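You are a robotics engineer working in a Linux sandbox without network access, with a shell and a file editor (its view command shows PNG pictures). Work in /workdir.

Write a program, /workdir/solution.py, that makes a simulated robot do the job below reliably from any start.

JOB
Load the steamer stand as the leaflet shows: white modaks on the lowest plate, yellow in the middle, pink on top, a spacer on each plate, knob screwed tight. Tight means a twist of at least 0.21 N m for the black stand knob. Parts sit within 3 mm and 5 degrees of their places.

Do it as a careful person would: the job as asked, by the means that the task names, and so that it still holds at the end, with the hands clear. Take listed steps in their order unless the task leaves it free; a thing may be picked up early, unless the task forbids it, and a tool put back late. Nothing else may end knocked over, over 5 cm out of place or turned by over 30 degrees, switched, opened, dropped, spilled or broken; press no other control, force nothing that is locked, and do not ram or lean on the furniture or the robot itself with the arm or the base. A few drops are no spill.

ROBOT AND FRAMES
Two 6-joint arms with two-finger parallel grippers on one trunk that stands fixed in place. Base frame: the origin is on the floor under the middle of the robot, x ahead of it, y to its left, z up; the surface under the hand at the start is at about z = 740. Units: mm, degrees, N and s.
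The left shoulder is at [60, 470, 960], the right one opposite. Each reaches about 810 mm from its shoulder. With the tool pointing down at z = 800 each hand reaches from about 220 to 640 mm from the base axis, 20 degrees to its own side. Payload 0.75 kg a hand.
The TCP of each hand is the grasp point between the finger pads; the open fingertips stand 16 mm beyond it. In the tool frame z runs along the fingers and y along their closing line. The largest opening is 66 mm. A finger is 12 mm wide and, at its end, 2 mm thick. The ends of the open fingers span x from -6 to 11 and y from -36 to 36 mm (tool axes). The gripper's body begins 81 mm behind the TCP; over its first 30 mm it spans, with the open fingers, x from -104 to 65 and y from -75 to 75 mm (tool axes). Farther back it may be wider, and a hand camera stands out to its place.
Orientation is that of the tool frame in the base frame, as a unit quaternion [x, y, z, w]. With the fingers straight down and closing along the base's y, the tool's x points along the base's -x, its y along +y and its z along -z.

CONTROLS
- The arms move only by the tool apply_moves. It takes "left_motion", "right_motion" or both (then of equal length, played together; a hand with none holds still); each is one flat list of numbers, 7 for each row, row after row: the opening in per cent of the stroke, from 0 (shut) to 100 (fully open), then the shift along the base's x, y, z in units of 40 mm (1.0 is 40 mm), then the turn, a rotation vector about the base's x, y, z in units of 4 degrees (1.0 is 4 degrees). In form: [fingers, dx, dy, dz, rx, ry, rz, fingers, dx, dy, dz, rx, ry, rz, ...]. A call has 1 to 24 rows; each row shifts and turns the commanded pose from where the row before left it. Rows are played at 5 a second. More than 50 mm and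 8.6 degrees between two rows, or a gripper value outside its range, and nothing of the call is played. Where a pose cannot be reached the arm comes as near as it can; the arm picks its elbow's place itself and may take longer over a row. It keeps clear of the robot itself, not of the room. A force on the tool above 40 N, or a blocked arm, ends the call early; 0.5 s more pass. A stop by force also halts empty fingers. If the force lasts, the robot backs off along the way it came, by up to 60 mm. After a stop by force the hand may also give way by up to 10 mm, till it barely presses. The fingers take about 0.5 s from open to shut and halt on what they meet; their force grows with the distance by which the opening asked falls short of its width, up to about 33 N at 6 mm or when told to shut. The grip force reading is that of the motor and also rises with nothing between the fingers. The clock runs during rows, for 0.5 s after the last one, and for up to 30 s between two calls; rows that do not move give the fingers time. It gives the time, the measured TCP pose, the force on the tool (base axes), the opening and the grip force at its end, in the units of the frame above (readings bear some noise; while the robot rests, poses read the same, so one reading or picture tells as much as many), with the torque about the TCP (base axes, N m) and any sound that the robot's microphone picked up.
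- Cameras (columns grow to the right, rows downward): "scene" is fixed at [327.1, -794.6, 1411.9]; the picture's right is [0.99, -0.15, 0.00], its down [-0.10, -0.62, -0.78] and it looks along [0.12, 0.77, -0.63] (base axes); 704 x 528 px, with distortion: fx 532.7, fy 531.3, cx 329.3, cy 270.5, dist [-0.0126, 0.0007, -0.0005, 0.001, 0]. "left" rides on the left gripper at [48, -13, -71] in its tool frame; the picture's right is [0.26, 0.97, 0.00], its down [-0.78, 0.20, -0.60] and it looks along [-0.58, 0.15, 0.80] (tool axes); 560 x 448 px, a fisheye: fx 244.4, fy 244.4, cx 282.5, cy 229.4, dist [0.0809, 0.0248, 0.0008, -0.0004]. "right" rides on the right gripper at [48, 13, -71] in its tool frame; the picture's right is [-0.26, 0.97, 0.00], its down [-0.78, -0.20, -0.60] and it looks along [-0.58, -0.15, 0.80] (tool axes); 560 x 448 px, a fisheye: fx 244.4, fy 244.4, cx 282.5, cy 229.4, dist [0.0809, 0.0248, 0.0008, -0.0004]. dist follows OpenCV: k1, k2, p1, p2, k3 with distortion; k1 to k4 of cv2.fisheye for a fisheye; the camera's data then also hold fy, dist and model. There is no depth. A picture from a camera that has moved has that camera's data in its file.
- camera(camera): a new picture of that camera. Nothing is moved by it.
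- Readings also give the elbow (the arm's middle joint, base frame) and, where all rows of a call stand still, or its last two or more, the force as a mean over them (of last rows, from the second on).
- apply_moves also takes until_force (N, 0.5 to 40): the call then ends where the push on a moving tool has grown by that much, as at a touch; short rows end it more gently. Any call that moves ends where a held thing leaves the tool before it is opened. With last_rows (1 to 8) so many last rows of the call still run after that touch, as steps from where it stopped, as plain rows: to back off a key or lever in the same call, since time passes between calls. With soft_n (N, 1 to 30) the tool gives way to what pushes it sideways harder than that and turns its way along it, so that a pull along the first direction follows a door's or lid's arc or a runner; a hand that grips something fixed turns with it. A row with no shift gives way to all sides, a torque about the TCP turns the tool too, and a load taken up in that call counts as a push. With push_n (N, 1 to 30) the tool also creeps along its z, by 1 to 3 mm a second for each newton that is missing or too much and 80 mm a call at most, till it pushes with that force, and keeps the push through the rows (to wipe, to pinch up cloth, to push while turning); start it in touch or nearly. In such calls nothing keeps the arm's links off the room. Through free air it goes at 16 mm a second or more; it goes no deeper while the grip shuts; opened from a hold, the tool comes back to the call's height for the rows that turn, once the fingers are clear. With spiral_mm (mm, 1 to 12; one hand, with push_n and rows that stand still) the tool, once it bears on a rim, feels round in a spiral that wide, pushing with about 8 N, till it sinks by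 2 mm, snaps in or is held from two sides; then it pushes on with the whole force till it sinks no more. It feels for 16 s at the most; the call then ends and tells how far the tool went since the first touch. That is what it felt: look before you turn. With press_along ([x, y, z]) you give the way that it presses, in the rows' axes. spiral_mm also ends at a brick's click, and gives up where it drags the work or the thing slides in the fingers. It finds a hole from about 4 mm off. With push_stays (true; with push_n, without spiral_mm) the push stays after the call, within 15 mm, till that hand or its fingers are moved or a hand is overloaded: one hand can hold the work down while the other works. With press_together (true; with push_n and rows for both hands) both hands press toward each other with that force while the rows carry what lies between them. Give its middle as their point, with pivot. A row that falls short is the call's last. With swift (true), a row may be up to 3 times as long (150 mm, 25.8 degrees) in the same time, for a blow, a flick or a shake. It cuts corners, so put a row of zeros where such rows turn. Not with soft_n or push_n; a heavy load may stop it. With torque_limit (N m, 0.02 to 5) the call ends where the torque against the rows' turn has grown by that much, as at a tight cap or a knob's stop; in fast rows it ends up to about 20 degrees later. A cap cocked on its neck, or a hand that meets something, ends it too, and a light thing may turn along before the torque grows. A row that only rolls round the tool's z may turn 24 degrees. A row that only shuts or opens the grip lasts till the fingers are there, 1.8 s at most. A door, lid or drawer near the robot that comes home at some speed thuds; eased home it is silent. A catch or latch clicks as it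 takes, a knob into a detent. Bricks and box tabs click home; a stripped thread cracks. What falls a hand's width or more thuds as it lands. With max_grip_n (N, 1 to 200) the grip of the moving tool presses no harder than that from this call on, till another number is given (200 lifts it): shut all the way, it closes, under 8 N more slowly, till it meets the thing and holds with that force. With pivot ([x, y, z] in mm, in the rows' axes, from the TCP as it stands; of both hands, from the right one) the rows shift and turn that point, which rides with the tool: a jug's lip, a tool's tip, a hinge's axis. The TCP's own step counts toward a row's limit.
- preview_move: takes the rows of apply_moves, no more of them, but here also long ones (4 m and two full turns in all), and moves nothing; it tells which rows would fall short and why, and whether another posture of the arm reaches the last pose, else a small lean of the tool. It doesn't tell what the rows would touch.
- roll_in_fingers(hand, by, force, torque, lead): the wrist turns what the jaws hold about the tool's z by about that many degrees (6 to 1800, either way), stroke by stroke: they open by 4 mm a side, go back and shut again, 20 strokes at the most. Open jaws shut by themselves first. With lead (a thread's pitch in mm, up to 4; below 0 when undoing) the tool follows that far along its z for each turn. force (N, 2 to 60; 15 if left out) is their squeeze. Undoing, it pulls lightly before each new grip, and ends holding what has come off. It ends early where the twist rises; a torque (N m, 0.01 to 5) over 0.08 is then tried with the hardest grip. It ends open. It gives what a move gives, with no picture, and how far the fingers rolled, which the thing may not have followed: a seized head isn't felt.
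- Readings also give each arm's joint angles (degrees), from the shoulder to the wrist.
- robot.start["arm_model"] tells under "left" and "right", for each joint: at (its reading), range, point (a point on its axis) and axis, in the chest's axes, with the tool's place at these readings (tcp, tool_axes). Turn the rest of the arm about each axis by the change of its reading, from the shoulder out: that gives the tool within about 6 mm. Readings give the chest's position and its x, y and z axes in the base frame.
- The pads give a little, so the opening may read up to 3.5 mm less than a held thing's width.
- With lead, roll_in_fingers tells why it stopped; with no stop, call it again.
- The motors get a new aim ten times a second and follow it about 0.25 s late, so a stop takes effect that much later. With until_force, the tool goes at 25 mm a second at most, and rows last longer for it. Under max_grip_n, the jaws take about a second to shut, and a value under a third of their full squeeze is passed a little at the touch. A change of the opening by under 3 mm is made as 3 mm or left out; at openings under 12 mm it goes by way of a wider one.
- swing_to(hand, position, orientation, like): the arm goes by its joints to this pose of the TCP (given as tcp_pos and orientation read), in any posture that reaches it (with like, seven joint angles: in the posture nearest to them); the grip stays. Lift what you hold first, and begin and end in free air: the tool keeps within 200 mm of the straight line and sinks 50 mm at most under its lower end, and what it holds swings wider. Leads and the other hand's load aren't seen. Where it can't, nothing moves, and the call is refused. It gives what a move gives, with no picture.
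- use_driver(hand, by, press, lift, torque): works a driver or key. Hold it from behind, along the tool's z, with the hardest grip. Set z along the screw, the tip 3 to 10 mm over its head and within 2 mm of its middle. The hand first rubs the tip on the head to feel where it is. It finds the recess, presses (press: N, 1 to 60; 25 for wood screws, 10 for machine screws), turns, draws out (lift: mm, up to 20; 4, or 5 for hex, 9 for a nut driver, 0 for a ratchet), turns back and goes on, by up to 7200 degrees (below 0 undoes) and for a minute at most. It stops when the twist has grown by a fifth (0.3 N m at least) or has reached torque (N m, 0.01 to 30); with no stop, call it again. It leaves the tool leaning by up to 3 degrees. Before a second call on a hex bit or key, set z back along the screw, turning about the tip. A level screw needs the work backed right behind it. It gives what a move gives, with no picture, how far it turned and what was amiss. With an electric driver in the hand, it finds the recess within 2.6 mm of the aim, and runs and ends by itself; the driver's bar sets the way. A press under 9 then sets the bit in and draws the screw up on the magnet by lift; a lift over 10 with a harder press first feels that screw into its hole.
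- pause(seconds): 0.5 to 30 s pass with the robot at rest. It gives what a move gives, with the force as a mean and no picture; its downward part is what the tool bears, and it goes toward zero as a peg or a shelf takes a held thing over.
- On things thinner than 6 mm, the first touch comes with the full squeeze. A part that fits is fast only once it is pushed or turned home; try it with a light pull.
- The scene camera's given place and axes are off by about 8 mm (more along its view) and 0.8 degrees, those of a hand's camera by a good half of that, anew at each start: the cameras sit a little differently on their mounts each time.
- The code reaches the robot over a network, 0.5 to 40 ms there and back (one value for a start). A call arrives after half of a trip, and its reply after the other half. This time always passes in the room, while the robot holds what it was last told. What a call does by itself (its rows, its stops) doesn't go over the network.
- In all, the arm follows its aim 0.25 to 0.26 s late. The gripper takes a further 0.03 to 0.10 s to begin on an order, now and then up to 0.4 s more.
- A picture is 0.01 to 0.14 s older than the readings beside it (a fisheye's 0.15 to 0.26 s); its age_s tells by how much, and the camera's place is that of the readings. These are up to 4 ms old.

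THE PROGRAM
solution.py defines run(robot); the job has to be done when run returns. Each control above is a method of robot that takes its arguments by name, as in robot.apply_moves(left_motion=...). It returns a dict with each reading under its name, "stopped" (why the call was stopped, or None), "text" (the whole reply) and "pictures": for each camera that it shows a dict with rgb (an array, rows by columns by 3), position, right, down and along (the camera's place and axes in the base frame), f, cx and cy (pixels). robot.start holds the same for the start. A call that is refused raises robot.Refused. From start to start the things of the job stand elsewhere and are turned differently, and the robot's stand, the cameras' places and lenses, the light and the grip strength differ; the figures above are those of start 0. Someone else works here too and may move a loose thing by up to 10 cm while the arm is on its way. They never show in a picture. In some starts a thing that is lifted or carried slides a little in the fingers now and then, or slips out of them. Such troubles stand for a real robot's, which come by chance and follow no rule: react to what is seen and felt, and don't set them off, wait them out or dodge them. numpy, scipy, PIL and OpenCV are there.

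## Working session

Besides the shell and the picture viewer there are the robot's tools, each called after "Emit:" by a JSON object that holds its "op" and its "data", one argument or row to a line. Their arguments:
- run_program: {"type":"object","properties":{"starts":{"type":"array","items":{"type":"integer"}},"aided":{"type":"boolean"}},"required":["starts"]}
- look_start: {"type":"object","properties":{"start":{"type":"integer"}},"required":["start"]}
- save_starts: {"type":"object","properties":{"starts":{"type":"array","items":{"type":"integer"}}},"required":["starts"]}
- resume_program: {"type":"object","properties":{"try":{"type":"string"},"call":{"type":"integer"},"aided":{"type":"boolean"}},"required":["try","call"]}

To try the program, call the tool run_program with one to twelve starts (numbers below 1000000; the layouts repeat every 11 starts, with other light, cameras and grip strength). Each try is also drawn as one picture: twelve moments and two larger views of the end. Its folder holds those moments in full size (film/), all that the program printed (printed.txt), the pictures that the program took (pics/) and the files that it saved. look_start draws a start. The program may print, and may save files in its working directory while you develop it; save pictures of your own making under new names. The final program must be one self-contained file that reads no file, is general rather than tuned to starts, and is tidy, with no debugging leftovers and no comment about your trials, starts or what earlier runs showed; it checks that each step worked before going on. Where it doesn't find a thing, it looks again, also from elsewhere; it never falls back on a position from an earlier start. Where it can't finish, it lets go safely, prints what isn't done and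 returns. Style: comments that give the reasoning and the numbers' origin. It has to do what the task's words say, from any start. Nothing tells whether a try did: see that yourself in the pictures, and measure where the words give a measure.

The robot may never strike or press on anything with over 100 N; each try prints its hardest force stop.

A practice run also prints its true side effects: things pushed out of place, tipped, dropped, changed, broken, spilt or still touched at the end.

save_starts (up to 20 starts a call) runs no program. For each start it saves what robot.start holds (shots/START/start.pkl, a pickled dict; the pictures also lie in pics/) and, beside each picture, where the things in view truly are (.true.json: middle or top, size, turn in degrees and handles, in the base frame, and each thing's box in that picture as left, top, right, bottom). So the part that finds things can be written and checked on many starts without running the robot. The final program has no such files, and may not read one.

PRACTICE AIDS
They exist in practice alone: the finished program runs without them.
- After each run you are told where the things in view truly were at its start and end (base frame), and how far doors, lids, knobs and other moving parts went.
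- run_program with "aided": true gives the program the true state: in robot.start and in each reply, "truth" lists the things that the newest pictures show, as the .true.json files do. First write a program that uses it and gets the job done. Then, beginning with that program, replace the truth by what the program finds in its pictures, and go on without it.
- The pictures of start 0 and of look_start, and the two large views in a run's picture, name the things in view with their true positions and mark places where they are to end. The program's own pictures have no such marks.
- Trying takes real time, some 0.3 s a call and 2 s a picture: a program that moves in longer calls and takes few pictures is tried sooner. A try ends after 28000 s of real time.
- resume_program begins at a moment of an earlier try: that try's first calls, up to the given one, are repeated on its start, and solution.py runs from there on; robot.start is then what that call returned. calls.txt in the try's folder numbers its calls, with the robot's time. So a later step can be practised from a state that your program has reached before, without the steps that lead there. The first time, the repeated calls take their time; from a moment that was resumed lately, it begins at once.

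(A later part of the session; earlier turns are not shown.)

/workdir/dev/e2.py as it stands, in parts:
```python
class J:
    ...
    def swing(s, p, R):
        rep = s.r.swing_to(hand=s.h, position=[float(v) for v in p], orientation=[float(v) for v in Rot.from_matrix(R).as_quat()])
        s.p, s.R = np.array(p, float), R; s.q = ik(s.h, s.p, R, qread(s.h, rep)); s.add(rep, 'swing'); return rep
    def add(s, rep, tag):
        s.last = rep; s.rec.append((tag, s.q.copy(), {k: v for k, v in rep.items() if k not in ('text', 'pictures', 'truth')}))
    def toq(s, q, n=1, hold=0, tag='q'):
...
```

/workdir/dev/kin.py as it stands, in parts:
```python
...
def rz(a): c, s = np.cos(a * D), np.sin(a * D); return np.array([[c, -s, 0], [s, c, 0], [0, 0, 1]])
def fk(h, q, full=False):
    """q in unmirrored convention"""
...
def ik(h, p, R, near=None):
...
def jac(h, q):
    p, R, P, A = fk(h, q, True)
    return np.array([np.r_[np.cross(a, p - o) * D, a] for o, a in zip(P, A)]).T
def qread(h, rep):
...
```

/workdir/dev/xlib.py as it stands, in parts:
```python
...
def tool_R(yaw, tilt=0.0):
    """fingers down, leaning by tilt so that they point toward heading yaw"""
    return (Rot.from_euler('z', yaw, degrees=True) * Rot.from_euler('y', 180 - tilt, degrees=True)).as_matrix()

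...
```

Emit:
{"op": "run_program", "data": {
  "starts": [0,6]
}}

```text
start 0: the program ran to its end; ended at 113 s after 120 calls; force stops 0; side effects: none; picture: runs/004_start0/film.png
truly, at the start (base frame, mm): steamer stand foot middle [551.0, -63.0, 840.0], turned -96.0 degrees; steamer plate middle [435.0, 147.0, 750.0], turned -78.0 degrees; brass spacer middle [369.0, 281.0, 756.0], turned -13.0 degrees; white modak middle [387.0, -437.0, 764.0], turned 1.0 degrees; white modak middle [345.0, -300.0, 764.0], turned -73.0 degrees; white modak middle [551.0, -236.0, 764.0], turned -100.0 degrees; white modak middle [573.0, -305.0, 764.0], turned -63.0 degrees; steamer plate middle [692.0, 129.0, 750.0], turned -85.0 degrees; brass spacer middle [506.0, 394.0, 756.0], turned 106.0 degrees; yellow modak middle [594.0, -374.0, 764.0], turned -26.0 degrees; yellow modak middle [504.0, -326.0, 764.0], turned -174.0 degrees; yellow modak middle [456.0, -416.0, 764.0], turned 112.0 degrees; yellow modak middle [483.0, -257.0, 764.0], turned 149.0 degrees; steamer plate middle [681.0, 376.0, 750.0], turned 145.0 degrees; brass spacer middle [302.0, 220.0, 756.0], turned 136.0 degrees; pink modak middle [414.0, -278.0, 764.0], turned 38.0 degrees
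truly, at the end (base frame, mm): steamer stand foot middle [551.0, -63.0, 840.0], turned -96.0 degrees; steamer plate middle [435.0, 147.0, 750.0], turned -78.0 degrees; brass spacer middle [369.0, 281.0, 756.0], turned -13.0 degrees; white modak middle [387.0, -437.0, 764.0], turned 1.0 degrees; white modak middle [345.0, -300.0, 764.0], turned -73.0 degrees; white modak middle [551.0, -236.0, 764.0], turned -100.0 degrees; white modak middle [573.0, -305.0, 764.0], turned -63.0 degrees; steamer plate middle [692.0, 129.0, 750.0], turned -85.0 degrees; brass spacer middle [506.0, 394.0, 756.0], turned 106.0 degrees; yellow modak middle [594.0, -374.0, 764.0], turned -26.0 degrees; yellow modak middle [504.0, -326.0, 764.0], turned -174.0 degrees; yellow modak middle [456.0, -416.0, 764.0], turned 112.0 degrees; yellow modak middle [483.0, -257.0, 764.0], turned 149.0 degrees; steamer plate middle [681.0, 376.0, 750.0], turned 145.0 degrees; brass spacer middle [302.0, 220.0, 756.0], turned 136.0 degrees; pink modak middle [414.0, -278.0, 764.0], turned 38.0 degrees
clock: 1.7
left_tcp_pos: [397.4, 249.4, 888.3]
left_orientation: [0.258, 0.966, 0.006, -0.015]
left_contact_force: [7.5, -6.2, -1.8]
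left_moment: [0.09, 0.04, 0.08]
left_opening: 65.9
left_gripper_force: 0.0
left_joint angles: [33.3, 17.0, 0.0, 101.1, -0.1, 63.7, 3.4]
left_elbow: [181.1, 391.0, 1229.0]
right_tcp_pos: [335.9, -249.4, 1060.3]
right_orientation: [-0.001, 1.0, -0.004, -0.006]
right_contact_force: [2.3, 1.6, 2.3]
right_moment: [-0.03, 0.07, -0.02]
right_opening: 65.9
right_gripper_force: 0.1
right_joint angles: [38.6, -0.6, 0.0, 90.7, 0.0, 90.8, 38.4]
right_elbow: [104.0, -435.0, 1261.0]
chest position: [-0.1, -0.0, 959.9]
chest axes: [[1.0, 0.0, 0.0], [0.0, 1.0, 0.0], [0.0, 0.0, 1.0]]
17.47742772102356

17.26562261581421

17.001513242721558

17.041848182678223

start 6: the program ran to its end; ended at 114 s after 120 calls; force stops 0; side effects: none; picture: runs/004_start6/film.png
truly, at the start (base frame, mm): steamer stand foot middle [646.0, -109.0, 840.0], turned 93.0 degrees; steamer plate middle [388.0, 36.0, 750.0], turned 47.0 degrees; brass spacer middle [370.0, 220.0, 756.0], turned -30.0 degrees; white modak middle [488.0, -421.0, 764.0], turned -12.0 degrees; white modak middle [478.0, -277.0, 764.0], turned -86.0 degrees; white modak middle [694.0, -263.0, 764.0], turned -113.0 degrees; white modak middle [698.0, -334.0, 764.0], turned -76.0 degrees; steamer plate middle [680.0, 85.0, 750.0], turned -70.0 degrees; brass spacer middle [417.0, 232.0, 756.0], turned -122.0 degrees; yellow modak middle [703.0, -406.0, 764.0], turned -39.0 degrees; yellow modak middle [627.0, -339.0, 764.0], turned 173.0 degrees; yellow modak middle [560.0, -416.0, 764.0], turned 99.0 degrees; yellow modak middle [622.0, -267.0, 764.0], turned 136.0 degrees; steamer plate middle [696.0, 284.0, 750.0], turned -54.0 degrees; brass spacer middle [486.0, 381.0, 756.0], turned -152.0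 degrees; pink modak middle [550.0, -272.0, 764.0], turned 25.0 degrees
truly, at the end (base frame, mm): steamer stand foot middle [646.0, -109.0, 840.0], turned 93.0 degrees; steamer plate middle [388.0, 36.0, 750.0], turned 47.0 degrees; brass spacer middle [370.0, 220.0, 756.0], turned -30.0 degrees; white modak middle [488.0, -421.0, 764.0], turned -12.0 degrees; white modak middle [478.0, -277.0, 764.0], turned -86.0 degrees; white modak middle [694.0, -263.0, 764.0], turned -113.0 degrees; white modak middle [698.0, -334.0, 764.0], turned -76.0 degrees; steamer plate middle [680.0, 85.0, 750.0], turned -70.0 degrees; brass spacer middle [417.0, 232.0, 756.0], turned -122.0 degrees; yellow modak middle [703.0, -406.0, 764.0], turned -39.0 degrees; yellow modak middle [627.0, -339.0, 764.0], turned 173.0 degrees; yellow modak middle [560.0, -416.0, 764.0], turned 99.0 degrees; yellow modak middle [622.0, -267.0, 764.0], turned 136.0 degrees; steamer plate middle [696.0, 284.0, 750.0], turned -54.0 degrees; brass spacer middle [486.0, 381.0, 756.0], turned -152.0 degrees; pink modak middle [550.0, -272.0, 764.0], turned 25.0 degrees
clock: 1.5
left_tcp_pos: [397.8, 250.6, 888.4]
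left_orientation: [0.257, 0.966, 0.006, -0.016]
left_contact_force: [6.7, -4.5, -1.6]
left_moment: [0.05, 0.03, 0.06]
left_opening: 66.1
left_gripper_force: 0.0
left_joint angles: [33.0, 17.1, 0.0, 101.0, 0.0, 64.0, 3.2]
left_elbow: [181.7, 390.9, 1229.0]
right_tcp_pos: [254.1, -775.1, 1007.3]
right_orientation: [0.001, 1.0, 0.011, -0.009]
right_contact_force: [-1.9, 2.7, -1.6]
right_moment: [-0.07, -0.08, 0.03]
right_opening: 66.1
right_gripper_force: 0.1
right_joint angles: [-57.4, 2.3, 0.0, 97.3, -0.2, 82.0, -57.3]
right_elbow: [99.0, -529.8, 1257.1]
chest position: [-0.0, -0.0, 960.0]
chest axes: [[1.0, 0.0, 0.0], [0.0, 1.0, 0.0], [0.0, 0.0, 1.0]]
18.2142276763916

17.384164571762085

17.503156661987305

17.590227365493774
```

```bash
cd /workdir; python3 - <<'EOF'
import sys; sys.path.insert(0,'/workdir/dev')
from kin import *
import pickle
np.set_printoptions(precision=2, suppress=True, linewidth=200)
out=pickle.load(open('/workdir/runs/004_start0/fr.pkl','rb'))
for h in ['left']:
    for tag,qc,rep in out[h]:
        q=qread(h,rep); Jm=jac(h,q)
        tau=Jm[:3].T@np.array(rep[h+'_contact_force'])/D/1000+Jm[3:].T@np.array(rep[h+'_moment'])
        if tag=='swing': q0=qc; print(q0)
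        print(tag[0],'%5.1f'%(qc-q0)[3],q-q0,q-qc,tau)
EOF
```

```text
[-32.91  15.28 101.23   0.    63.49  -2.91]
s   0.0 [-0.32  1.75 -0.14  0.11  0.2  -0.48] [-0.32  1.75 -0.14  0.11  0.2  -0.48] [-0.36  0.12 -2.75 -0.18 -1.86 -0.08]
q   4.0 [ 1.59 -0.06  1.7   3.8   3.79  3.57] [-0.41  1.94 -0.3  -0.2  -0.21 -0.43] [-0.14 -0.   -2.48 -0.15 -1.77 -0.11]
q   4.0 [ 1.61 -0.08  1.76  3.81  3.79  3.57] [-0.39  1.92 -0.24 -0.19 -0.21 -0.43] [-0.21 -0.27 -3.04 -0.22 -2.01 -0.15]
q   3.5 [ 1.6  -0.1   1.77  3.6   3.63  3.56] [-0.15  1.65  0.02  0.1   0.13  0.06] [-0.13  0.05 -1.98  0.02 -1.26 -0.04]
q   3.0 [ 1.61 -0.11  1.76  3.23  3.03  3.18] [0.11 1.39 0.26 0.23 0.03 0.18] [-0.21  0.01 -2.25  0.06 -1.46  0.08]
q   2.5 [ 1.39 -0.1   1.76  2.79  2.54  2.71] [0.14 1.15 0.51 0.29 0.04 0.21] [ 0.28  0.41 -0.53  0.27 -0.48  0.08]
q   2.0 [ 1.32 -0.09  1.67  2.31  2.21  2.11] [0.32 0.91 0.67 0.31 0.21 0.11] [0.12 0.79 1.92 0.17 0.97 0.12]
q   1.5 [ 0.98 -0.15  1.27  1.71  1.87  1.48] [ 0.23  0.6   0.52  0.21  0.37 -0.02] [0.01 0.57 2.11 0.09 1.23 0.09]
q   1.0 [ 0.64 -0.08  1.23  1.3   1.09  1.3 ] [0.14 0.42 0.73 0.3  0.09 0.3 ] [0.18 0.38 1.78 0.26 1.11 0.12]
q   0.5 [0.57 0.24 1.07 0.73 0.49 0.78] [ 0.32  0.49  0.82  0.23 -0.01  0.28] [0.01 0.22 1.83 0.12 1.21 0.1 ]
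q   0.0 [ 0.23  0.47  0.84  0.31 -0.01  0.  ] [ 0.23  0.47  0.84  0.31 -0.01  0.  ] [0.05 0.62 2.71 0.09 1.53 0.04]
q  -0.3 [ 0.15  0.55  0.76 -0.11 -0.38 -0.11] [ 0.3   0.4   0.91  0.19 -0.08  0.19] [0.19 0.51 1.97 0.26 1.19 0.13]
q  -0.6 [ 0.11  0.75  0.53 -0.53 -0.43 -0.42] [0.41 0.45 0.83 0.07 0.17 0.18] [0.24 0.87 2.94 0.29 1.54 0.13]
q  -0.9 [-0.16  0.88  0.33 -0.71 -0.78 -0.65] [0.29 0.43 0.78 0.19 0.12 0.25] [0.24 0.17 1.48 0.26 1.01 0.11]
q  -1.2 [-0.41  1.02  0.27 -0.85 -0.89 -0.91] [0.19 0.42 0.87 0.35 0.31 0.29] [0.05 0.32 2.56 0.21 1.64 0.15]
q  -4.0 [-1.5   2.3  -0.96 -3.85 -3.79 -3.38] [0.5  0.3  1.04 0.15 0.21 0.62] [-0.41  0.81  3.02  0.1   1.77  0.13]
q  -3.0 [-1.49  2.32 -0.97 -3.02 -3.31 -2.98] [ 0.01  0.82  0.53 -0.02 -0.31  0.02] [-0.03  0.16  0.14 -0.14 -0.05 -0.1 ]
q  -2.0 [-1.38  2.32 -0.93 -2.01 -2.   -2.51] [-0.38  1.32  0.07 -0.01 -0.   -0.51] [-0.16 -0.27 -2.03 -0.26 -1.34 -0.11]
q  -1.0 [-0.92  2.22 -0.53 -0.94 -1.11 -1.33] [-0.42  1.72 -0.03  0.06 -0.11 -0.33] [-0.07  0.04 -2.33 -0.14 -1.66 -0.1 ]
q   0.0 [-0.36  1.75 -0.12  0.06 -0.07 -0.42] [-0.36  1.75 -0.12  0.06 -0.07 -0.42] [-0.08  0.4  -2.29 -0.17 -1.83 -0.08]
q   0.1 [-0.38  1.53  0.16  0.1  -0.02 -0.43] [-0.43  1.58  0.11 -0.   -0.12 -0.53] [-0.29  0.19 -2.74 -0.23 -1.98 -0.11]
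q   0.2 [-0.29  1.36  0.19  0.16  0.12  0.01] [-0.39  1.46  0.09 -0.04 -0.08 -0.19] [-0.43  0.4  -2.15 -0.31 -1.74 -0.1 ]
q   0.3 [-0.23  1.35  0.34  0.18  0.1   0.09] [-0.38  1.5   0.19 -0.12 -0.2  -0.21] [-0.22 -0.2  -2.93 -0.28 -1.84 -0.16]
q   0.4 [-0.14  1.35  0.42  0.31  0.07  0.2 ] [-0.34  1.55  0.22 -0.09 -0.33 -0.2 ] [-0.05  0.48 -1.56 -0.18 -1.3  -0.14]
q   0.5 [-0.01  1.11  0.58  0.32  0.21  0.43] [-0.26  1.36  0.33 -0.18 -0.29 -0.07] [-0.66  0.22 -1.8  -0.39 -1.39 -0.1 ]
q   0.6 [0.02 1.11 0.58 0.49 0.59 0.52] [-0.28  1.41  0.28 -0.11 -0.01 -0.08] [-0.1   0.61 -1.08 -0.2  -1.11 -0.09]
q   3.0 [1.03 0.31 0.88 2.9  3.49 2.67] [-0.47  1.81 -0.62 -0.1   0.49 -0.33] [-0.58 -0.11 -2.91 -0.32 -2.02 -0.11]
q   0.0 [0.33 0.44 0.68 0.39 0.22 0.3 ] [0.33 0.44 0.68 0.39 0.22 0.3 ] [0.35 0.77 2.65 0.3  1.49 0.09]
q  -3.0 [-1.19  1.76 -0.43 -2.67 -2.78 -2.49] [0.31 0.26 1.07 0.33 0.22 0.51] [0.3  0.37 2.76 0.34 1.75 0.1 ]
q   0.0 [-0.27  1.52  0.1  -0.06 -0.18 -0.31] [-0.27  1.52  0.1  -0.06 -0.18 -0.31] [-0.27  0.12 -2.54 -0.29 -1.86 -0.12]
[-16.36  33.01  81.84   2.05  25.17  -2.9 ]
s   0.0 [-0.11  0.39  1.17  0.04  0.61 -0.03] [-0.11  0.39  1.17  0.04  0.61 -0.03] [ 0.01  0.28  2.65 -0.08  1.56 -0.06]
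q   4.0 [1.86 0.08 2.18 3.75 3.75 3.97] [-0.14  2.08  0.18 -0.25 -0.25 -0.03] [-0.47  0.65 -2.64 -0.18 -1.8  -0.15]
q   4.0 [1.88 0.04 2.15 3.81 4.21 4.01] [-0.12  2.04  0.15 -0.19  0.21  0.01] [-0.8   1.72 -0.59 -0.19 -0.78 -0.06]
q   3.5 [1.9  0.05 2.17 3.52 3.53 3.59] [0.15 1.8  0.42 0.02 0.03 0.09] [ 0.48  0.47 -1.79  0.27 -1.09  0.14]
q   3.0 [1.9  0.02 2.18 2.71 3.46 3.61] [ 0.4   1.52  0.68 -0.29  0.46  0.61] [0.02 1.5  1.08 0.01 0.38 0.01]
q   2.5 [ 1.59 -0.03  2.22  2.44  2.92  3.01] [ 0.34  1.22  0.97 -0.06  0.42  0.51] [0.64 1.06 2.22 0.13 1.19 0.07]
q   2.0 [1.32 0.   1.87 2.23 2.31 2.41] [0.32 1.   0.87 0.23 0.31 0.41] [0.14 0.87 2.55 0.1  1.31 0.11]
q   1.5 [1.15 0.01 1.47 1.31 1.74 1.76] [ 0.4   0.76  0.72 -0.19  0.24  0.26] [-0.23  0.26  1.5  -0.04  0.9  -0.01]
q   1.0 [0.81 0.03 1.41 1.06 1.41 1.3 ] [0.31 0.53 0.91 0.06 0.41 0.3 ] [ 0.   -0.72  0.76  0.13  0.66  0.13]
q   0.5 [0.59 0.35 1.13 0.29 1.02 1.18] [ 0.34  0.6   0.88 -0.21  0.52  0.68] [ 0.67 -0.25  2.22  0.26  1.44  0.16]
q   0.0 [ 0.32  0.56  0.85 -0.07  0.8   0.66] [ 0.32  0.56  0.85 -0.07  0.8   0.66] [0.   0.34 2.89 0.15 1.73 0.16]
q  -0.3 [ 0.3   0.61  0.8  -0.56 -0.18  0.48] [ 0.45  0.46  0.95 -0.26  0.12  0.78] [ 0.77 -0.77  1.41  0.12  0.97  0.03]
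q  -0.6 [-0.04  0.89  0.57 -0.14 -0.38 -0.7 ] [ 0.26  0.59  0.87  0.46  0.22 -0.1 ] [ 0.87 -0.74  1.43  0.18  1.03  0.07]
q  -0.9 [-0.03  1.09  0.44 -0.75 -0.88 -0.88] [0.42 0.64 0.89 0.15 0.02 0.02] [ 0.34 -0.09  1.86  0.06  1.18  0.01]
q  -1.2 [-0.14  1.19  0.25 -1.37 -0.68 -0.82] [ 0.46  0.59  0.85 -0.17  0.52  0.38] [0.24 0.07 2.65 0.15 1.46 0.12]
q  -4.0 [-1.68  2.73 -1.45 -3.68 -3.29 -4.01] [ 0.32  0.73  0.55  0.32  0.71 -0.01] [ 0.2  -0.02  2.89  0.14  1.7   0.09]
q  -3.0 [-1.66  2.86 -1.65 -3.09 -2.39 -2.91] [-0.16  1.36 -0.15 -0.09  0.61  0.09] [-0.44 -0.46 -1.16 -0.07 -0.63 -0.01]
q  -2.0 [-1.25  2.84 -1.63 -2.23 -1.39 -2.32] [-0.25  1.84 -0.63 -0.23  0.61 -0.32] [-0.5  -0.14 -1.6  -0.24 -0.96 -0.16]
q  -1.0 [-0.74  2.83 -0.87 -1.58 -0.79 -0.81] [-0.24  2.33 -0.37 -0.58  0.21  0.19] [-0.28  0.57 -2.47 -0.16 -1.61 -0.12]
q   0.0 [-0.21  2.36 -0.38 -0.68  0.48  0.49] [-0.21  2.36 -0.38 -0.68  0.48  0.49] [-0.48  0.5  -2.48 -0.2  -1.63 -0.13]
q   0.1 [-0.15  1.96  0.22 -0.06  0.39  0.27] [-0.2   2.01  0.17 -0.16  0.29  0.17] [ 0.08  0.59 -2.66  0.03 -1.59  0.01]
q   0.2 [-0.12  1.79  0.65  0.33  0.12 -0.1 ] [-0.22  1.89  0.55  0.13 -0.08 -0.3 ] [-0.1   0.64 -2.77  0.06 -1.67  0.05]
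q   0.3 [-0.11  1.67  0.77  0.54  0.1  -0.08] [-0.26  1.82  0.62  0.24 -0.2  -0.38] [ 0.25  0.58 -2.34  0.01 -1.39 -0.04]
q   0.4 [-0.11  1.64  0.82  0.61  0.73 -0.1 ] [-0.31  1.84  0.62  0.21  0.33 -0.5 ] [-0.62  1.75  0.29 -0.22 -0.2  -0.12]
q   0.5 [-0.1   1.63  0.79  0.62  0.82 -0.02] [-0.35  1.88  0.54  0.12  0.32 -0.52] [-0.34  2.56  1.99 -0.16  0.64 -0.09]
q   0.6 [-0.04  1.63  0.76  0.55  0.82  0.3 ] [-0.34  1.93  0.46 -0.05  0.22 -0.3 ] [-1.15  1.24 -0.36 -0.18 -0.4  -0.02]
q   3.0 [1.2  0.54 1.77 2.61 3.02 2.89] [-0.3   2.04  0.27 -0.39  0.02 -0.11] [-0.01  0.93 -2.    0.   -1.44 -0.03]
q   0.0 [-0.01  0.56  1.02  0.65  0.63 -0.13] [-0.01  0.56  1.02  0.65  0.63 -0.13] [ 0.2  -0.41  2.1   0.18  1.4   0.14]
q  -3.0 [-1.43  2.14 -0.96 -2.15 -1.89 -3.51] [ 0.07  0.64  0.54  0.85  1.11 -0.51] [-0.13  0.2   2.61  0.14  1.56  0.15]
q   0.0 [-0.36  1.79  0.45  0.23 -0.09 -0.79] [-0.36  1.79  0.45  0.23 -0.09 -0.79] [-0.35  0.81 -2.42 -0.19 -1.61 -0.15]
```

```bash
cd /workdir/dev && sed -n '1,/^def run/p' e2.py | sed '$d' > jlib.py && cat > e3.py <<'EOF'
def run(robot):
    h = 'left'; j = J(robot, h); rng = np.random.default_rng(1)
    def pause(t=.5): j.add(robot.pause(seconds=t), 'pause')
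    P = np.array((400, 100, 860.)); R = tool_R(-50, 20)
    j.swing(P, R)
    def top(d, n, hold=0): j.toq(ik(h, P + d, R, j.q), n=n, hold=hold, tag='n%d' % n)
    for n in (1, 4, 12):
        for d in ((0, 0, 20), (0, 0, 0), (20, 0, 0), (0, 0, 0)):
            top(np.array(d, float), n)
            pause(); pause(); pause(2)
    for k in range(6): top(np.zeros(3), 1)
    for k in range(12): top(np.array([0, 0, -1. * k]), 1)
    for k in range(12): top(np.array([.77 * k, .64 * k, -11.]), 1)
    for k in range(12): top(np.array([.77 * 11 + .64 * k, .64 * 11 - .77 * k, -11.]), 2)
    pickle.dump(j.rec, open('fr.pkl', 'wb'))
EOF
cat kin.py xlib.py jlib.py e3.py > ../solution.py
```

```text
(no output)
```

Emit:
{"op": "run_program", "data": {
  "starts": [0],
  "aided": true
}}

```text
start 0: the program ran to its end; ended at 108 s after 91 calls; force stops 0; side effects: none; picture: runs/005_start0/film.png
truly, at the start (base frame, mm): steamer stand foot middle [551.0, -63.0, 840.0], turned -96.0 degrees; steamer plate middle [435.0, 147.0, 750.0], turned -78.0 degrees; brass spacer middle [369.0, 281.0, 756.0], turned -13.0 degrees; white modak middle [387.0, -437.0, 764.0], turned 1.0 degrees; white modak middle [345.0, -300.0, 764.0], turned -73.0 degrees; white modak middle [551.0, -236.0, 764.0], turned -100.0 degrees; white modak middle [573.0, -305.0, 764.0], turned -63.0 degrees; steamer plate middle [692.0, 129.0, 750.0], turned -85.0 degrees; brass spacer middle [506.0, 394.0, 756.0], turned 106.0 degrees; yellow modak middle [594.0, -374.0, 764.0], turned -26.0 degrees; yellow modak middle [504.0, -326.0, 764.0], turned -174.0 degrees; yellow modak middle [456.0, -416.0, 764.0], turned 112.0 degrees; yellow modak middle [483.0, -257.0, 764.0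], turned 149.0 degrees; steamer plate middle [681.0, 376.0, 750.0], turned 145.0 degrees; brass spacer middle [302.0, 220.0, 756.0], turned 136.0 degrees; pink modak middle [414.0, -278.0, 764.0], turned 38.0 degrees
truly, at the end (base frame, mm): steamer stand foot middle [551.0, -63.0, 840.0], turned -96.0 degrees; steamer plate middle [435.0, 147.0, 750.0], turned -78.0 degrees; brass spacer middle [369.0, 281.0, 756.0], turned -13.0 degrees; white modak middle [387.0, -437.0, 764.0], turned 1.0 degrees; white modak middle [345.0, -300.0, 764.0], turned -73.0 degrees; white modak middle [551.0, -236.0, 764.0], turned -100.0 degrees; white modak middle [573.0, -305.0, 764.0], turned -63.0 degrees; steamer plate middle [692.0, 129.0, 750.0], turned -85.0 degrees; brass spacer middle [506.0, 394.0, 756.0], turned 106.0 degrees; yellow modak middle [594.0, -374.0, 764.0], turned -26.0 degrees; yellow modak middle [504.0, -326.0, 764.0], turned -174.0 degrees; yellow modak middle [456.0, -416.0, 764.0], turned 112.0 degrees; yellow modak middle [483.0, -257.0, 764.0], turned 149.0 degrees; steamer plate middle [681.0, 376.0, 750.0], turned 145.0 degrees; brass spacer middle [302.0, 220.0, 756.0], turned 136.0 degrees; pink modak middle [414.0, -278.0, 764.0], turned 38.0 degrees
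```

```bash
cd /workdir; python3 - <<'EOF'
import sys; sys.path.insert(0,'/workdir/dev')
from kin import *
import pickle,glob
np.set_printoptions(precision=2, suppress=True, linewidth=200)
out=pickle.load(open(sorted(glob.glob('/workdir/runs/*_start0/fr.pkl'))[-1],'rb'))
h='left'
for tag,qc,rep in out:
    q=qread(h,rep); p,R=fk(h,qc)
    print('%-5s %5.1f'%(tag,rep['clock']),(p-[400,100,860]).round(1),np.array(rep[h+'_tcp_pos'])-p,q-qc)
EOF
```

```text
swing   2.0 [ 0. -0.  0.] [ -3.6   0.7 -10.6] [-0.33  1.24 -0.1   0.42  0.37 -0.73]
n1      2.7 [ 0.  0. 20.] [ -7.    3.9 -20.8] [-0.37  1.98  0.61  0.27  0.23 -0.49]
pause   3.7 [ 0.  0. 20.] [ -6.9   3.8 -20.3] [-0.37  1.97  0.52  0.27  0.34 -0.49]
pause   4.7 [ 0.  0. 20.] [ -6.8   3.8 -19.7] [-0.34  1.87  0.55  0.25  0.33 -0.47]
pause   7.2 [ 0.  0. 20.] [ -6.3   3.6 -18.9] [-0.3   1.85  0.45  0.24  0.35 -0.46]
n1      7.9 [ 0. -0.  0.] [-2.1 -1.  -2. ] [-0.35  0.41 -0.44  0.43  0.78 -0.66]
pause   8.9 [ 0. -0.  0.] [-2.  -0.8 -3.5] [-0.31  0.58 -0.41  0.41  0.64 -0.64]
pause   9.9 [ 0. -0.  0.] [-2.1 -0.6 -3.7] [-0.31  0.59 -0.39  0.43  0.67 -0.64]
pause  12.4 [ 0. -0.  0.] [-2.4 -0.4 -4.2] [-0.32  0.62 -0.35  0.42  0.67 -0.64]
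n1     13.1 [20. -0.  0.] [-4.3  3.8 -9.3] [-0.16  0.62  0.59  0.42  0.29 -0.58]
pause  14.1 [20. -0.  0.] [-4.   3.4 -9.5] [-0.12  0.71  0.49  0.3   0.29 -0.46]
pause  15.1 [20. -0.  0.] [-3.8  3.3 -9.4] [-0.11  0.78  0.39  0.3   0.33 -0.46]
pause  17.6 [20. -0.  0.] [-3.4  2.8 -9.3] [-0.11  0.81  0.32  0.29  0.27 -0.49]
n1     18.3 [ 0. -0.  0.] [ -0.8   3.9 -17.8] [ 0.24  2.19 -0.28  0.05  0.27  0.07]
pause  19.3 [ 0. -0.  0.] [ -1.2   4.2 -17.8] [ 0.17  2.04 -0.08  0.17  0.16 -0.02]
pause  20.3 [ 0. -0.  0.] [ -1.3   4.3 -17.7] [ 0.17  2.02 -0.04  0.17  0.15 -0.02]
pause  22.8 [ 0. -0.  0.] [ -1.6   4.1 -17.3] [ 0.13  1.99 -0.05  0.17  0.17 -0.03]
n4     24.1 [ 0.  0. 20.] [ -5.    7.8 -20.7] [ 0.16  1.75  0.95  0.15  0.2  -0.1 ]
pause  25.1 [ 0.  0. 20.] [ -4.9   7.6 -20.2] [ 0.16  1.73  0.89  0.14  0.24 -0.1 ]
pause  26.1 [ 0.  0. 20.] [ -4.5   7.3 -19.8] [ 0.13  1.68  0.87  0.18  0.21 -0.12]
pause  28.7 [ 0.  0. 20.] [ -4.3   6.9 -19.2] [ 0.12  1.67  0.78  0.17  0.22 -0.12]
n4     30.0 [ 0. -0.  0.] [ 0.3  1.9 -3.5] [ 0.09  0.44 -0.17  0.34  0.45 -0.33]
pause  31.0 [ 0. -0.  0.] [ 0.2  2.  -3.8] [ 0.09  0.45 -0.14  0.34  0.44 -0.33]
pause  32.0 [ 0. -0.  0.] [ 0.2  2.  -4.1] [ 0.1   0.51 -0.16  0.34  0.45 -0.32]
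pause  34.5 [ 0. -0.  0.] [-0.1  2.2 -4.6] [ 0.1   0.51 -0.06  0.32  0.37 -0.33]
n4     35.8 [20. -0.  0.] [-6.7  2.9 -9.1] [-0.42  0.48  0.84  0.43  0.2  -0.67]
pause  36.8 [20. -0.  0.] [-6.5  2.8 -9.1] [-0.41  0.51  0.78  0.43  0.21 -0.67]
pause  37.8 [20. -0.  0.] [-6.3  2.7 -9. ] [-0.39  0.52  0.76  0.4   0.21 -0.71]
pause  40.3 [20. -0.  0.] [-6.   2.5 -9. ] [-0.38  0.54  0.7   0.41  0.19 -0.71]
n4     41.6 [ 0. -0.  0.] [ -1.1   5.3 -16.7] [ 0.29  1.87  0.03  0.15  0.26 -0.04]
pause  42.6 [ 0. -0.  0.] [ -1.3   5.4 -16.7] [ 0.27  1.86  0.05  0.16  0.28 -0.05]
pause  43.6 [ 0. -0.  0.] [ -1.4   5.4 -16.7] [ 0.27  1.85  0.08  0.16  0.25 -0.05]
pause  46.1 [ 0. -0.  0.] [ -1.6   5.3 -16.2] [ 0.21  1.72  0.18  0.22  0.19 -0.12]
n12    49.0 [ 0.  0. 20.] [ -4.6   8.2 -21.4] [ 0.21  1.75  1.1   0.16 -0.07 -0.12]
pause  50.0 [ 0.  0. 20.] [ -4.5   8.  -21. ] [ 0.21  1.73  1.07  0.15 -0.06 -0.12]
pause  51.0 [ 0.  0. 20.] [ -4.7   7.9 -20.9] [ 0.19  1.73  1.04  0.14  0.02 -0.12]
pause  53.5 [ 0.  0. 20.] [ -4.2   7.5 -19.8] [ 0.2   1.69  0.93  0.13  0.03 -0.12]
n12    56.4 [ 0. -0.  0.] [ 0.6  2.4 -4.5] [ 0.17  0.51 -0.06  0.31  0.26 -0.35]
pause  57.4 [ 0. -0.  0.] [ 0.4  2.5 -4.8] [ 0.16  0.57 -0.08  0.32  0.28 -0.35]
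pause  58.4 [ 0. -0.  0.] [ 0.2  2.6 -5. ] [ 0.15  0.57 -0.02  0.35  0.25 -0.31]
pause  60.9 [ 0. -0.  0.] [-0.1  2.8 -5.6] [ 0.14  0.59  0.03  0.33  0.27 -0.32]
n12    63.9 [20. -0.  0.] [-6.4  2.3 -9.8] [-0.43  0.56  0.78  0.4   0.15 -0.69]
pause  64.8 [20. -0.  0.] [-6.2  2.3 -9.7] [-0.4   0.6   0.73  0.39  0.16 -0.67]
pause  65.8 [20. -0.  0.] [-6.   2.2 -9.6] [-0.38  0.61  0.68  0.36  0.18 -0.69]
pause  68.3 [20. -0.  0.] [-5.7  2.2 -9.7] [-0.36  0.65  0.63  0.38  0.17 -0.69]
n12    71.3 [ 0. -0.  0.] [ -0.3   6.1 -17.1] [0.42 1.89 0.09 0.09 0.15 0.15]
pause  72.3 [ 0. -0.  0.] [ -0.8   5.7 -17.2] [ 0.33  1.89  0.13  0.17  0.09 -0.03]
pause  73.3 [ 0. -0.  0.] [ -0.9   5.7 -17.1] [ 0.32  1.88  0.13  0.17  0.1  -0.03]
pause  75.8 [ 0. -0.  0.] [ -1.2   5.7 -17. ] [ 0.31  1.84  0.18  0.16  0.08 -0.04]
n1     76.5 [ 0. -0.  0.] [ -1.3   5.7 -16.9] [ 0.3   1.83  0.19  0.16  0.07 -0.01]
n1     77.2 [ 0. -0.  0.] [ -1.3   5.7 -16.9] [ 0.3   1.77  0.25  0.16  0.05 -0.01]
n1     77.9 [ 0. -0.  0.] [ -1.5   5.7 -16.9] [ 0.29  1.76  0.26  0.15  0.05 -0.01]
n1     78.6 [ 0. -0.  0.] [ -1.5   5.7 -16.9] [ 0.29  1.76  0.26  0.15  0.05 -0.01]
n1     79.3 [ 0. -0.  0.] [ -1.6   5.7 -16.8] [ 0.25  1.73  0.28  0.18  0.06 -0.03]
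n1     80.0 [ 0. -0.  0.] [ -1.7   5.7 -16.8] [ 0.24  1.72  0.32  0.19  0.03 -0.03]
n1     80.8 [ 0. -0.  0.] [ -1.7   5.7 -16.7] [ 0.27  1.63  0.39  0.15  0.01 -0.02]
n1     81.5 [-0.  0. -1.] [ -1.7   5.5 -15.6] [ 0.26  1.52  0.36  0.15  0.09 -0.03]
n1     82.2 [-0.  0. -2.] [ -1.5   5.3 -14.5] [ 0.26  1.41  0.31  0.17  0.15 -0.03]
n1     82.9 [ 0. -0. -3.] [ -1.5   5.2 -13.5] [ 0.25  1.31  0.25  0.16  0.27 -0.14]
n1     83.6 [ 0.  0. -4.] [ -1.3   4.7 -12.3] [ 0.23  1.21  0.18  0.15  0.34 -0.15]
n1     84.3 [-0.  0. -5.] [ -1.2   4.6 -11.4] [ 0.23  1.1   0.21  0.17  0.3  -0.16]
n1     85.0 [ 0.  0. -6.] [ -1.    4.3 -10.4] [ 0.23  1.    0.19  0.16  0.27 -0.17]
n1     85.7 [ 0. -0. -7.] [-1.   4.3 -9.4] [ 0.23  0.9   0.14  0.16  0.42 -0.17]
n1     86.5 [ 0.  0. -8.] [-0.6  3.9 -8.3] [ 0.23  0.8   0.1   0.18  0.37 -0.2 ]
n1     87.2 [ 0.  0. -9.] [-0.4  3.6 -7.2] [ 0.19  0.76  0.02  0.24  0.41 -0.2 ]
n1     87.9 [ -0.   0. -10.] [-0.1  3.3 -6.1] [ 0.19  0.65 -0.01  0.23  0.38 -0.2 ]
n1     88.6 [  0.   0. -11.] [-0.1  3.2 -5.1] [ 0.18  0.54 -0.03  0.25  0.44 -0.2 ]
n1     89.3 [  0.   0. -11.] [-0.2  3.2 -5.2] [ 0.18  0.55 -0.02  0.23  0.46 -0.21]
n1     90.0 [  0.8   0.6 -11. ] [-0.87  2.46 -5.3 ] [ 0.04  0.55  0.02  0.32  0.35 -0.4 ]
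n1     90.7 [  1.5   1.3 -11. ] [-1.84  1.82 -5.5 ] [-0.1   0.53  0.08  0.37  0.31 -0.61]
n1     91.4 [  2.3   1.9 -11. ] [-2.71  1.28 -5.6 ] [-0.22  0.52  0.11  0.41  0.31 -0.69]
n1     92.1 [  3.1   2.6 -11. ] [-3.68  0.44 -5.8 ] [-0.35  0.53  0.14  0.34  0.27 -0.55]
n1     92.8 [  3.9   3.2 -11. ] [-3.75  0.4  -5.9 ] [-0.36  0.49  0.22  0.37  0.18 -0.55]
n1     93.6 [  4.6   3.8 -11. ] [-4.42 -0.14 -6.  ] [-0.44  0.51  0.21  0.36  0.17 -0.7 ]
n1     94.3 [  5.4   4.5 -11. ] [-4.89  0.12 -6.4 ] [-0.49  0.52  0.22  0.45  0.34 -0.79]
n1     95.0 [  6.2   5.1 -11. ] [-5.16  0.18 -6.4 ] [-0.52  0.5   0.26  0.44  0.34 -0.79]
n1     95.7 [  6.9   5.8 -11. ] [-4.53  1.34 -7.5 ] [-0.38  0.66  0.27  0.41  0.28 -0.7 ]
n1     96.4 [  7.7   6.4 -11. ] [-4.8  1.2 -7.9] [-0.38  0.73  0.23  0.37  0.35 -0.64]
n1     97.1 [  8.5   7.  -11. ] [-4.07  1.76 -8.  ] [-0.28  0.68  0.31  0.36  0.22 -0.52]
n2     98.0 [  8.5   7.  -11. ] [-3.97  1.76 -8.  ] [-0.26  0.68  0.31  0.33  0.22 -0.56]
n2     99.0 [  9.1   6.3 -11. ] [-5.01  2.93 -9.3 ] [-0.25  0.75  0.51  0.33  0.21 -0.54]
n2     99.9 [  9.7   5.5 -11. ] [-5.55  3.6  -9.5 ] [-0.24  0.61  0.77  0.32  0.07 -0.51]
n2    100.8 [ 10.4   4.7 -11. ] [-4.49  3.27 -9.5 ] [-0.18  0.76  0.47  0.31  0.27 -0.48]
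n2    101.7 [ 11.   4. -11.] [-4.43  3.04 -9.1 ] [-0.19  0.7   0.43  0.29  0.35 -0.46]
n2    102.6 [ 11.7   3.2 -11. ] [-4.97  3.61 -9.  ] [-0.18  0.55  0.69  0.28  0.23 -0.44]
n2    103.5 [ 12.3   2.4 -11. ] [-5.51  4.38 -9.  ] [-0.14  0.45  0.88  0.24  0.15 -0.4 ]
n2    104.4 [ 12.9   1.7 -11. ] [-5.85  4.95 -9.6 ] [-0.16  0.47  1.02  0.28  0.04 -0.36]
n2    105.3 [ 13.6   0.9 -11. ] [ -4.99   4.32 -10.4 ] [-0.13  0.66  0.85  0.25 -0.02 -0.37]
n2    106.2 [ 14.2   0.1 -11. ] [-4.93  4.49 -9.5 ] [-0.13  0.55  0.8   0.33  0.17 -0.44]
n2    107.2 [ 14.9  -0.7 -11. ] [-4.07  3.66 -9.  ] [-0.11  0.67  0.49  0.31  0.33 -0.42]
n2    108.1 [ 15.5  -1.4 -11. ] [-4.71  4.23 -9.7 ] [-0.11  0.62  0.71  0.29  0.2  -0.39]
```

```bash
cd /workdir/dev && cat > arm0.py <<'EOF'
class A0:
    """experimental arm driver with absolute commanded pose"""
    def __init__(s, robot, h, log):
        s.r = robot; s.h = h; s.g = 100; s.log = log; s.last = robot.start
        s.p = np.array(robot.start[h + '_tcp_pos']) + [0, 0, 8]; s.R = Rot.from_quat(robot.start[h + '_orientation']).as_matrix()
    def swing(s, p, R):
        s.last = s.r.swing_to(hand=s.h, position=[float(v) for v in p], orientation=[float(v) for v in Rot.from_matrix(R).as_quat()])
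        s.p, s.R = np.array(p, float), R; return s.last
    def to(s, p=None, R=None, step=25, hold=0, **kw):
        p = s.p if p is None else np.array(p, float); R = s.R if R is None else R
        d = p - s.p; rv = Rot.from_matrix(R @ s.R.T).as_rotvec(degrees=True)
        n = max(1, int(np.ceil(max(np.linalg.norm(d) / step, np.linalg.norm(rv) / 7.5))))
        rows = [[s.g, *(d / n / 40), *(rv / n / 4)]] * n + [[s.g, 0, 0, 0, 0, 0, 0]] * hold
        for i in range(0, len(rows), 24):
            s.last = s.r.apply_moves(**{s.h + '_motion': [float(v) for r in rows[i:i + 24] for v in r]}, **kw)
            if s.last['stopped']: print('  stopped', s.last['stopped']); break
        s.p, s.R = p, R
        s.log.append(('move', s.h, p, R, {k: v for k, v in s.last.items() if k != 'text'}))
        return s.last
    def fine(s, p, R=None, n=2):
        R = s.R if R is None else R
        s.to(np.array(p) + [0, 0, 3], R)
        for i in range(n):
            e = np.array(p) - s.last[s.h + '_tcp_pos']
            if np.linalg.norm(e) < 1.5: break
            s.to(s.p + e * 1.2)
    def show(s, tag=''):
        l = s.last; h = s.h
        print(tag, h, 'cmd', s.p, 'pos', l[h + '_tcp_pos'], 'F', l[h + '_contact_force'], 'open', l[h + '_opening'], l[h + '_gripper_force'], [(k, v) for k, v in l.items() if not k.startswith(('left', 'right', 'chest')) and k not in ('text', 'truth', 'pictures', 'clock', 'stopped')])
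    def cam(s, c=None, tag=''):
        rep = s.r.camera(camera=c or s.h); s.log.append(('cam', c or s.h, tag, rep, {k: v for k, v in s.last.items() if k != 'text'})); return rep
EOF
cat > e4.py <<'EOF'
def run(robot):
    log = []; L = A0(robot, 'left', log); R = A0(robot, 'right', log)
    L.swing((330, 330, 1000), tool_R(-30))
    sc = robot.start['pictures']['scene']
    # gripper in front of the scene camera: tool z along the picture's right, y along the view
    c = sc['position'] + 430 * sc['along'] + 110 * sc['right'] - 30 * sc['down']
    z = sc['right'] / np.linalg.norm(sc['right']); y = sc['along'] - z * (z @ sc['along']); y /= np.linalg.norm(y)
    R0 = np.column_stack([np.cross(y, z), y, z])
    for a in (0, 90, -90):
        try:
            R.swing(c, R0 @ rz(a)); R.cam('scene', 'grip%d' % a)
            if a == 90:
                R.g = 33; R.to(hold=3); R.cam('scene', 'grip%d_33' % a); R.g = 100; R.to(hold=3)
        except robot.Refused as e: print(e)
    R.swing((400, -330, 1000), tool_R(20))
    for g in (100, 66, 33, 0):
        R.g = L.g = g; R.to(hold=4); L.to(hold=4); R.cam(tag='f%d' % g); L.cam(tag='f%d' % g); R.show()
    R.g = L.g = 100
    # close-ups of the stand, a modak
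    R.to((480, -150, 1000), tool_R(40, 20)); R.to((535, -78, 965), tool_R(40, 35)); R.cam(tag='rodtop')
    R.to((520, -90, 950), tool_R(40, 60)); R.cam(tag='rodtop2')
    R.to((490, -120, 830), tool_R(40, 45)); R.cam(tag='foot')
    R.to((515, -95, 795), tool_R(40, 45)); R.cam(tag='foot2')
    R.to((470, -140, 900), tool_R(40, 30))
    R.to((330, -330, 900), tool_R(30, 20))
    R.to((335, -305, 815), tool_R(30, 50)); R.cam(tag='modak')
    R.to((345, -300, 810), tool_R(30, 20)); R.cam(tag='modak2')
    R.to((450, -150, 980), tool_R(40, 35))
    # take the rod and move the stand
    R.to((551, -63, 960), tool_R(40, 35)); R.fine((551, -63, 905)); R.cam(tag='rod'); R.show('before')
    R.g = 0; R.to(hold=5); R.show('shut'); R.cam(tag='rod shut')
    for k in range(4):
        R.to(R.p + [0, 0, 12], hold=3); R.show('lift'); print(R.last.get('right_mean force'), [t for t in R.last['truth'] if 'foot' in t['name']] if R.last.get('truth') else None)
    rep = R.cam('scene'); print([t for t in rep['truth'] if 'foot' in t['name']] if isinstance(rep['truth'], list) else rep['truth'])
    R.to((350, -40, R.p[2]), tool_R(55, 35), step=12); rep = R.cam('scene'); R.show('moved')
    R.to(R.p - [0, 0, 48], step=5, hold=2); R.show('down')
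    R.g = 100; R.to(hold=4); R.to(R.p + [-30, -40, 60]); rep = R.cam('scene'); R.cam()
    pickle.dump(log, open('log.pkl', 'wb'))
EOF
cat kin.py xlib.py arm0.py e4.py > ../solution.py
```

```text
(no output)
```

Emit:
{"op": "run_program", "data": {
  "starts": [0],
  "aided": true
}}

```text
start 0: the program ran to its end; ended at 65 s after 62 calls; force stops 1, the hardest at 40 N; side effects: none; picture: runs/006_start0/film.png
truly, at the start (base frame, mm): steamer stand foot middle [551.0, -63.0, 840.0], turned -96.0 degrees; steamer plate middle [435.0, 147.0, 750.0], turned -78.0 degrees; brass spacer middle [369.0, 281.0, 756.0], turned -13.0 degrees; white modak middle [387.0, -437.0, 764.0], turned 1.0 degrees; white modak middle [345.0, -300.0, 764.0], turned -73.0 degrees; white modak middle [551.0, -236.0, 764.0], turned -100.0 degrees; white modak middle [573.0, -305.0, 764.0], turned -63.0 degrees; steamer plate middle [692.0, 129.0, 750.0], turned -85.0 degrees; brass spacer middle [506.0, 394.0, 756.0], turned 106.0 degrees; yellow modak middle [594.0, -374.0, 764.0], turned -26.0 degrees; yellow modak middle [504.0, -326.0, 764.0], turned -174.0 degrees; yellow modak middle [456.0, -416.0, 764.0], turned 112.0 degrees; yellow modak middle [483.0, -257.0, 764.0], turned 149.0 degrees; steamer plate middle [681.0, 376.0, 750.0], turned 145.0 degrees; brass spacer middle [302.0, 220.0, 756.0], turned 136.0 degrees; pink modak middle [414.0, -278.0, 764.0], turned 38.0 degrees
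truly, at the end (base frame, mm): steamer stand foot middle [535.0, -66.0, 840.0], turned -97.0 degrees; steamer plate middle [435.0, 147.0, 750.0], turned -78.0 degrees; brass spacer middle [369.0, 281.0, 756.0], turned -13.0 degrees; white modak middle [387.0, -437.0, 764.0], turned 1.0 degrees; white modak middle [345.0, -300.0, 764.0], turned -73.0 degrees; white modak middle [551.0, -236.0, 764.0], turned -100.0 degrees; white modak middle [573.0, -305.0, 764.0], turned -63.0 degrees; steamer plate middle [692.0, 129.0, 750.0], turned -85.0 degrees; brass spacer middle [506.0, 394.0, 756.0], turned 106.0 degrees; yellow modak middle [594.0, -374.0, 764.0], turned -26.0 degrees; yellow modak middle [504.0, -326.0, 764.0], turned -174.0 degrees; yellow modak middle [456.0, -416.0, 764.0], turned 112.0 degrees; yellow modak middle [483.0, -257.0, 764.0], turned 149.0 degrees; steamer plate middle [681.0, 376.0, 750.0], turned 145.0 degrees; brass spacer middle [302.0, 220.0, 756.0], turned 136.0 degrees; pink modak middle [414.0, -278.0, 764.0], turned 38.0 degrees
 right cmd [ 400. -330. 1000.] pos [396.7, -332.7, 993.4] F [-5.2, -3.0, -1.7] open 65.9 0.0 []
 right cmd [ 400. -330. 1000.] pos [396.7, -332.6, 993.7] F [-6.4, -2.9, -2.7] open 43.6 0.0 []
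 right cmd [ 400. -330. 1000.] pos [397.2, -332.3, 993.7] F [-4.8, -2.8, -1.1] open 21.6 0.0 []
 right cmd [ 400. -330. 1000.] pos [397.4, -332.3, 993.7] F [-4.5, -2.9, -1.6] open 0.0 25.8 []
before right cmd [555.44 -47.04 877.52] pos [549.6, -58.8, 902.4] F [-11.4, -8.3, -2.6] open 65.9 0.0 []
shut right cmd [555.44 -47.04 877.52] pos [555.4, -65.5, 904.6] F [-11.3, -9.6, 0.7] open 7.6 32.9 []
lift right cmd [555.44 -47.04 889.52] pos [552.5, -66.5, 904.6] F [-17.4, -14.5, -7.0] open 7.6 32.7 []
[-16.12, -13.67, -6.9] [{'name': 'steamer stand foot', 'centre': [547.0, -64.0, 840.0], 'size': [140.0, 140.0, 200.0], 'yaw': -96.0, 'tilt': 0, 'foot_top_z': [740.0, 940.0]}]
lift right cmd [555.44 -47.04 901.52] pos [549.5, -68.3, 906.3] F [-20.7, -17.8, -12.1] open 7.6 32.6 []
[-20.65, -17.24, -11.19] [{'name': 'steamer stand foot', 'centre': [543.0, -67.0, 841.0], 'size': [140.0, 140.0, 200.0], 'yaw': -96.0, 'tilt': 1, 'foot_top_z': [740.0, 943.0]}]
lift right cmd [555.44 -47.04 913.52] pos [552.6, -65.5, 920.8] F [3.3, 2.2, -9.3] open 7.6 33.0 []
[-3.88, -2.86, -11.58] [{'name': 'steamer stand foot', 'centre': [546.0, -65.0, 856.0], 'size': [140.0, 140.0, 200.0], 'yaw': -96.0, 'tilt': 0, 'foot_top_z': [755.0, 956.0]}]
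lift right cmd [555.44 -47.04 925.52] pos [551.1, -67.1, 930.5] F [-7.3, -6.3, -12.3] open 7.6 32.9 []
[-8.82, -7.38, -11.73] [{'name': 'steamer stand foot', 'centre': [547.0, -63.0, 867.0], 'size': [140.0, 140.0, 200.0], 'yaw': -96.0, 'tilt': 1, 'foot_top_z': [765.0, 968.0]}]
[{'name': 'steamer stand foot', 'centre': [547.0, -63.0, 867.0], 'size': [140.0, 140.0, 200.0], 'yaw': -96.0, 'tilt': 1, 'foot_top_z': [765.0, 968.0]}]
  stopped stopped in row 3 (right hand): the force on the tool passed its limit at 40 N (the readings are from after the stop); the commanded pose is now the measured one
moved right cmd [350.   -40.   925.52] pos [544.2, -67.4, 901.5] F [-18.4, -14.0, -0.7] open 7.6 32.9 [('stops so far', '1, the hardest at 40 N'), ('stopped in row 3 (right hand)', 'the force on the tool passed its limit at 40 N (the readings are from after the stop); the commanded pose is now the measured one')]
down right cmd [350.   -40.   877.52] pos [553.8, -59.1, 905.1] F [-1.0, -1.2, 28.2] open 7.6 33.5 [('stops so far', '1, the hardest at 40 N')]
```

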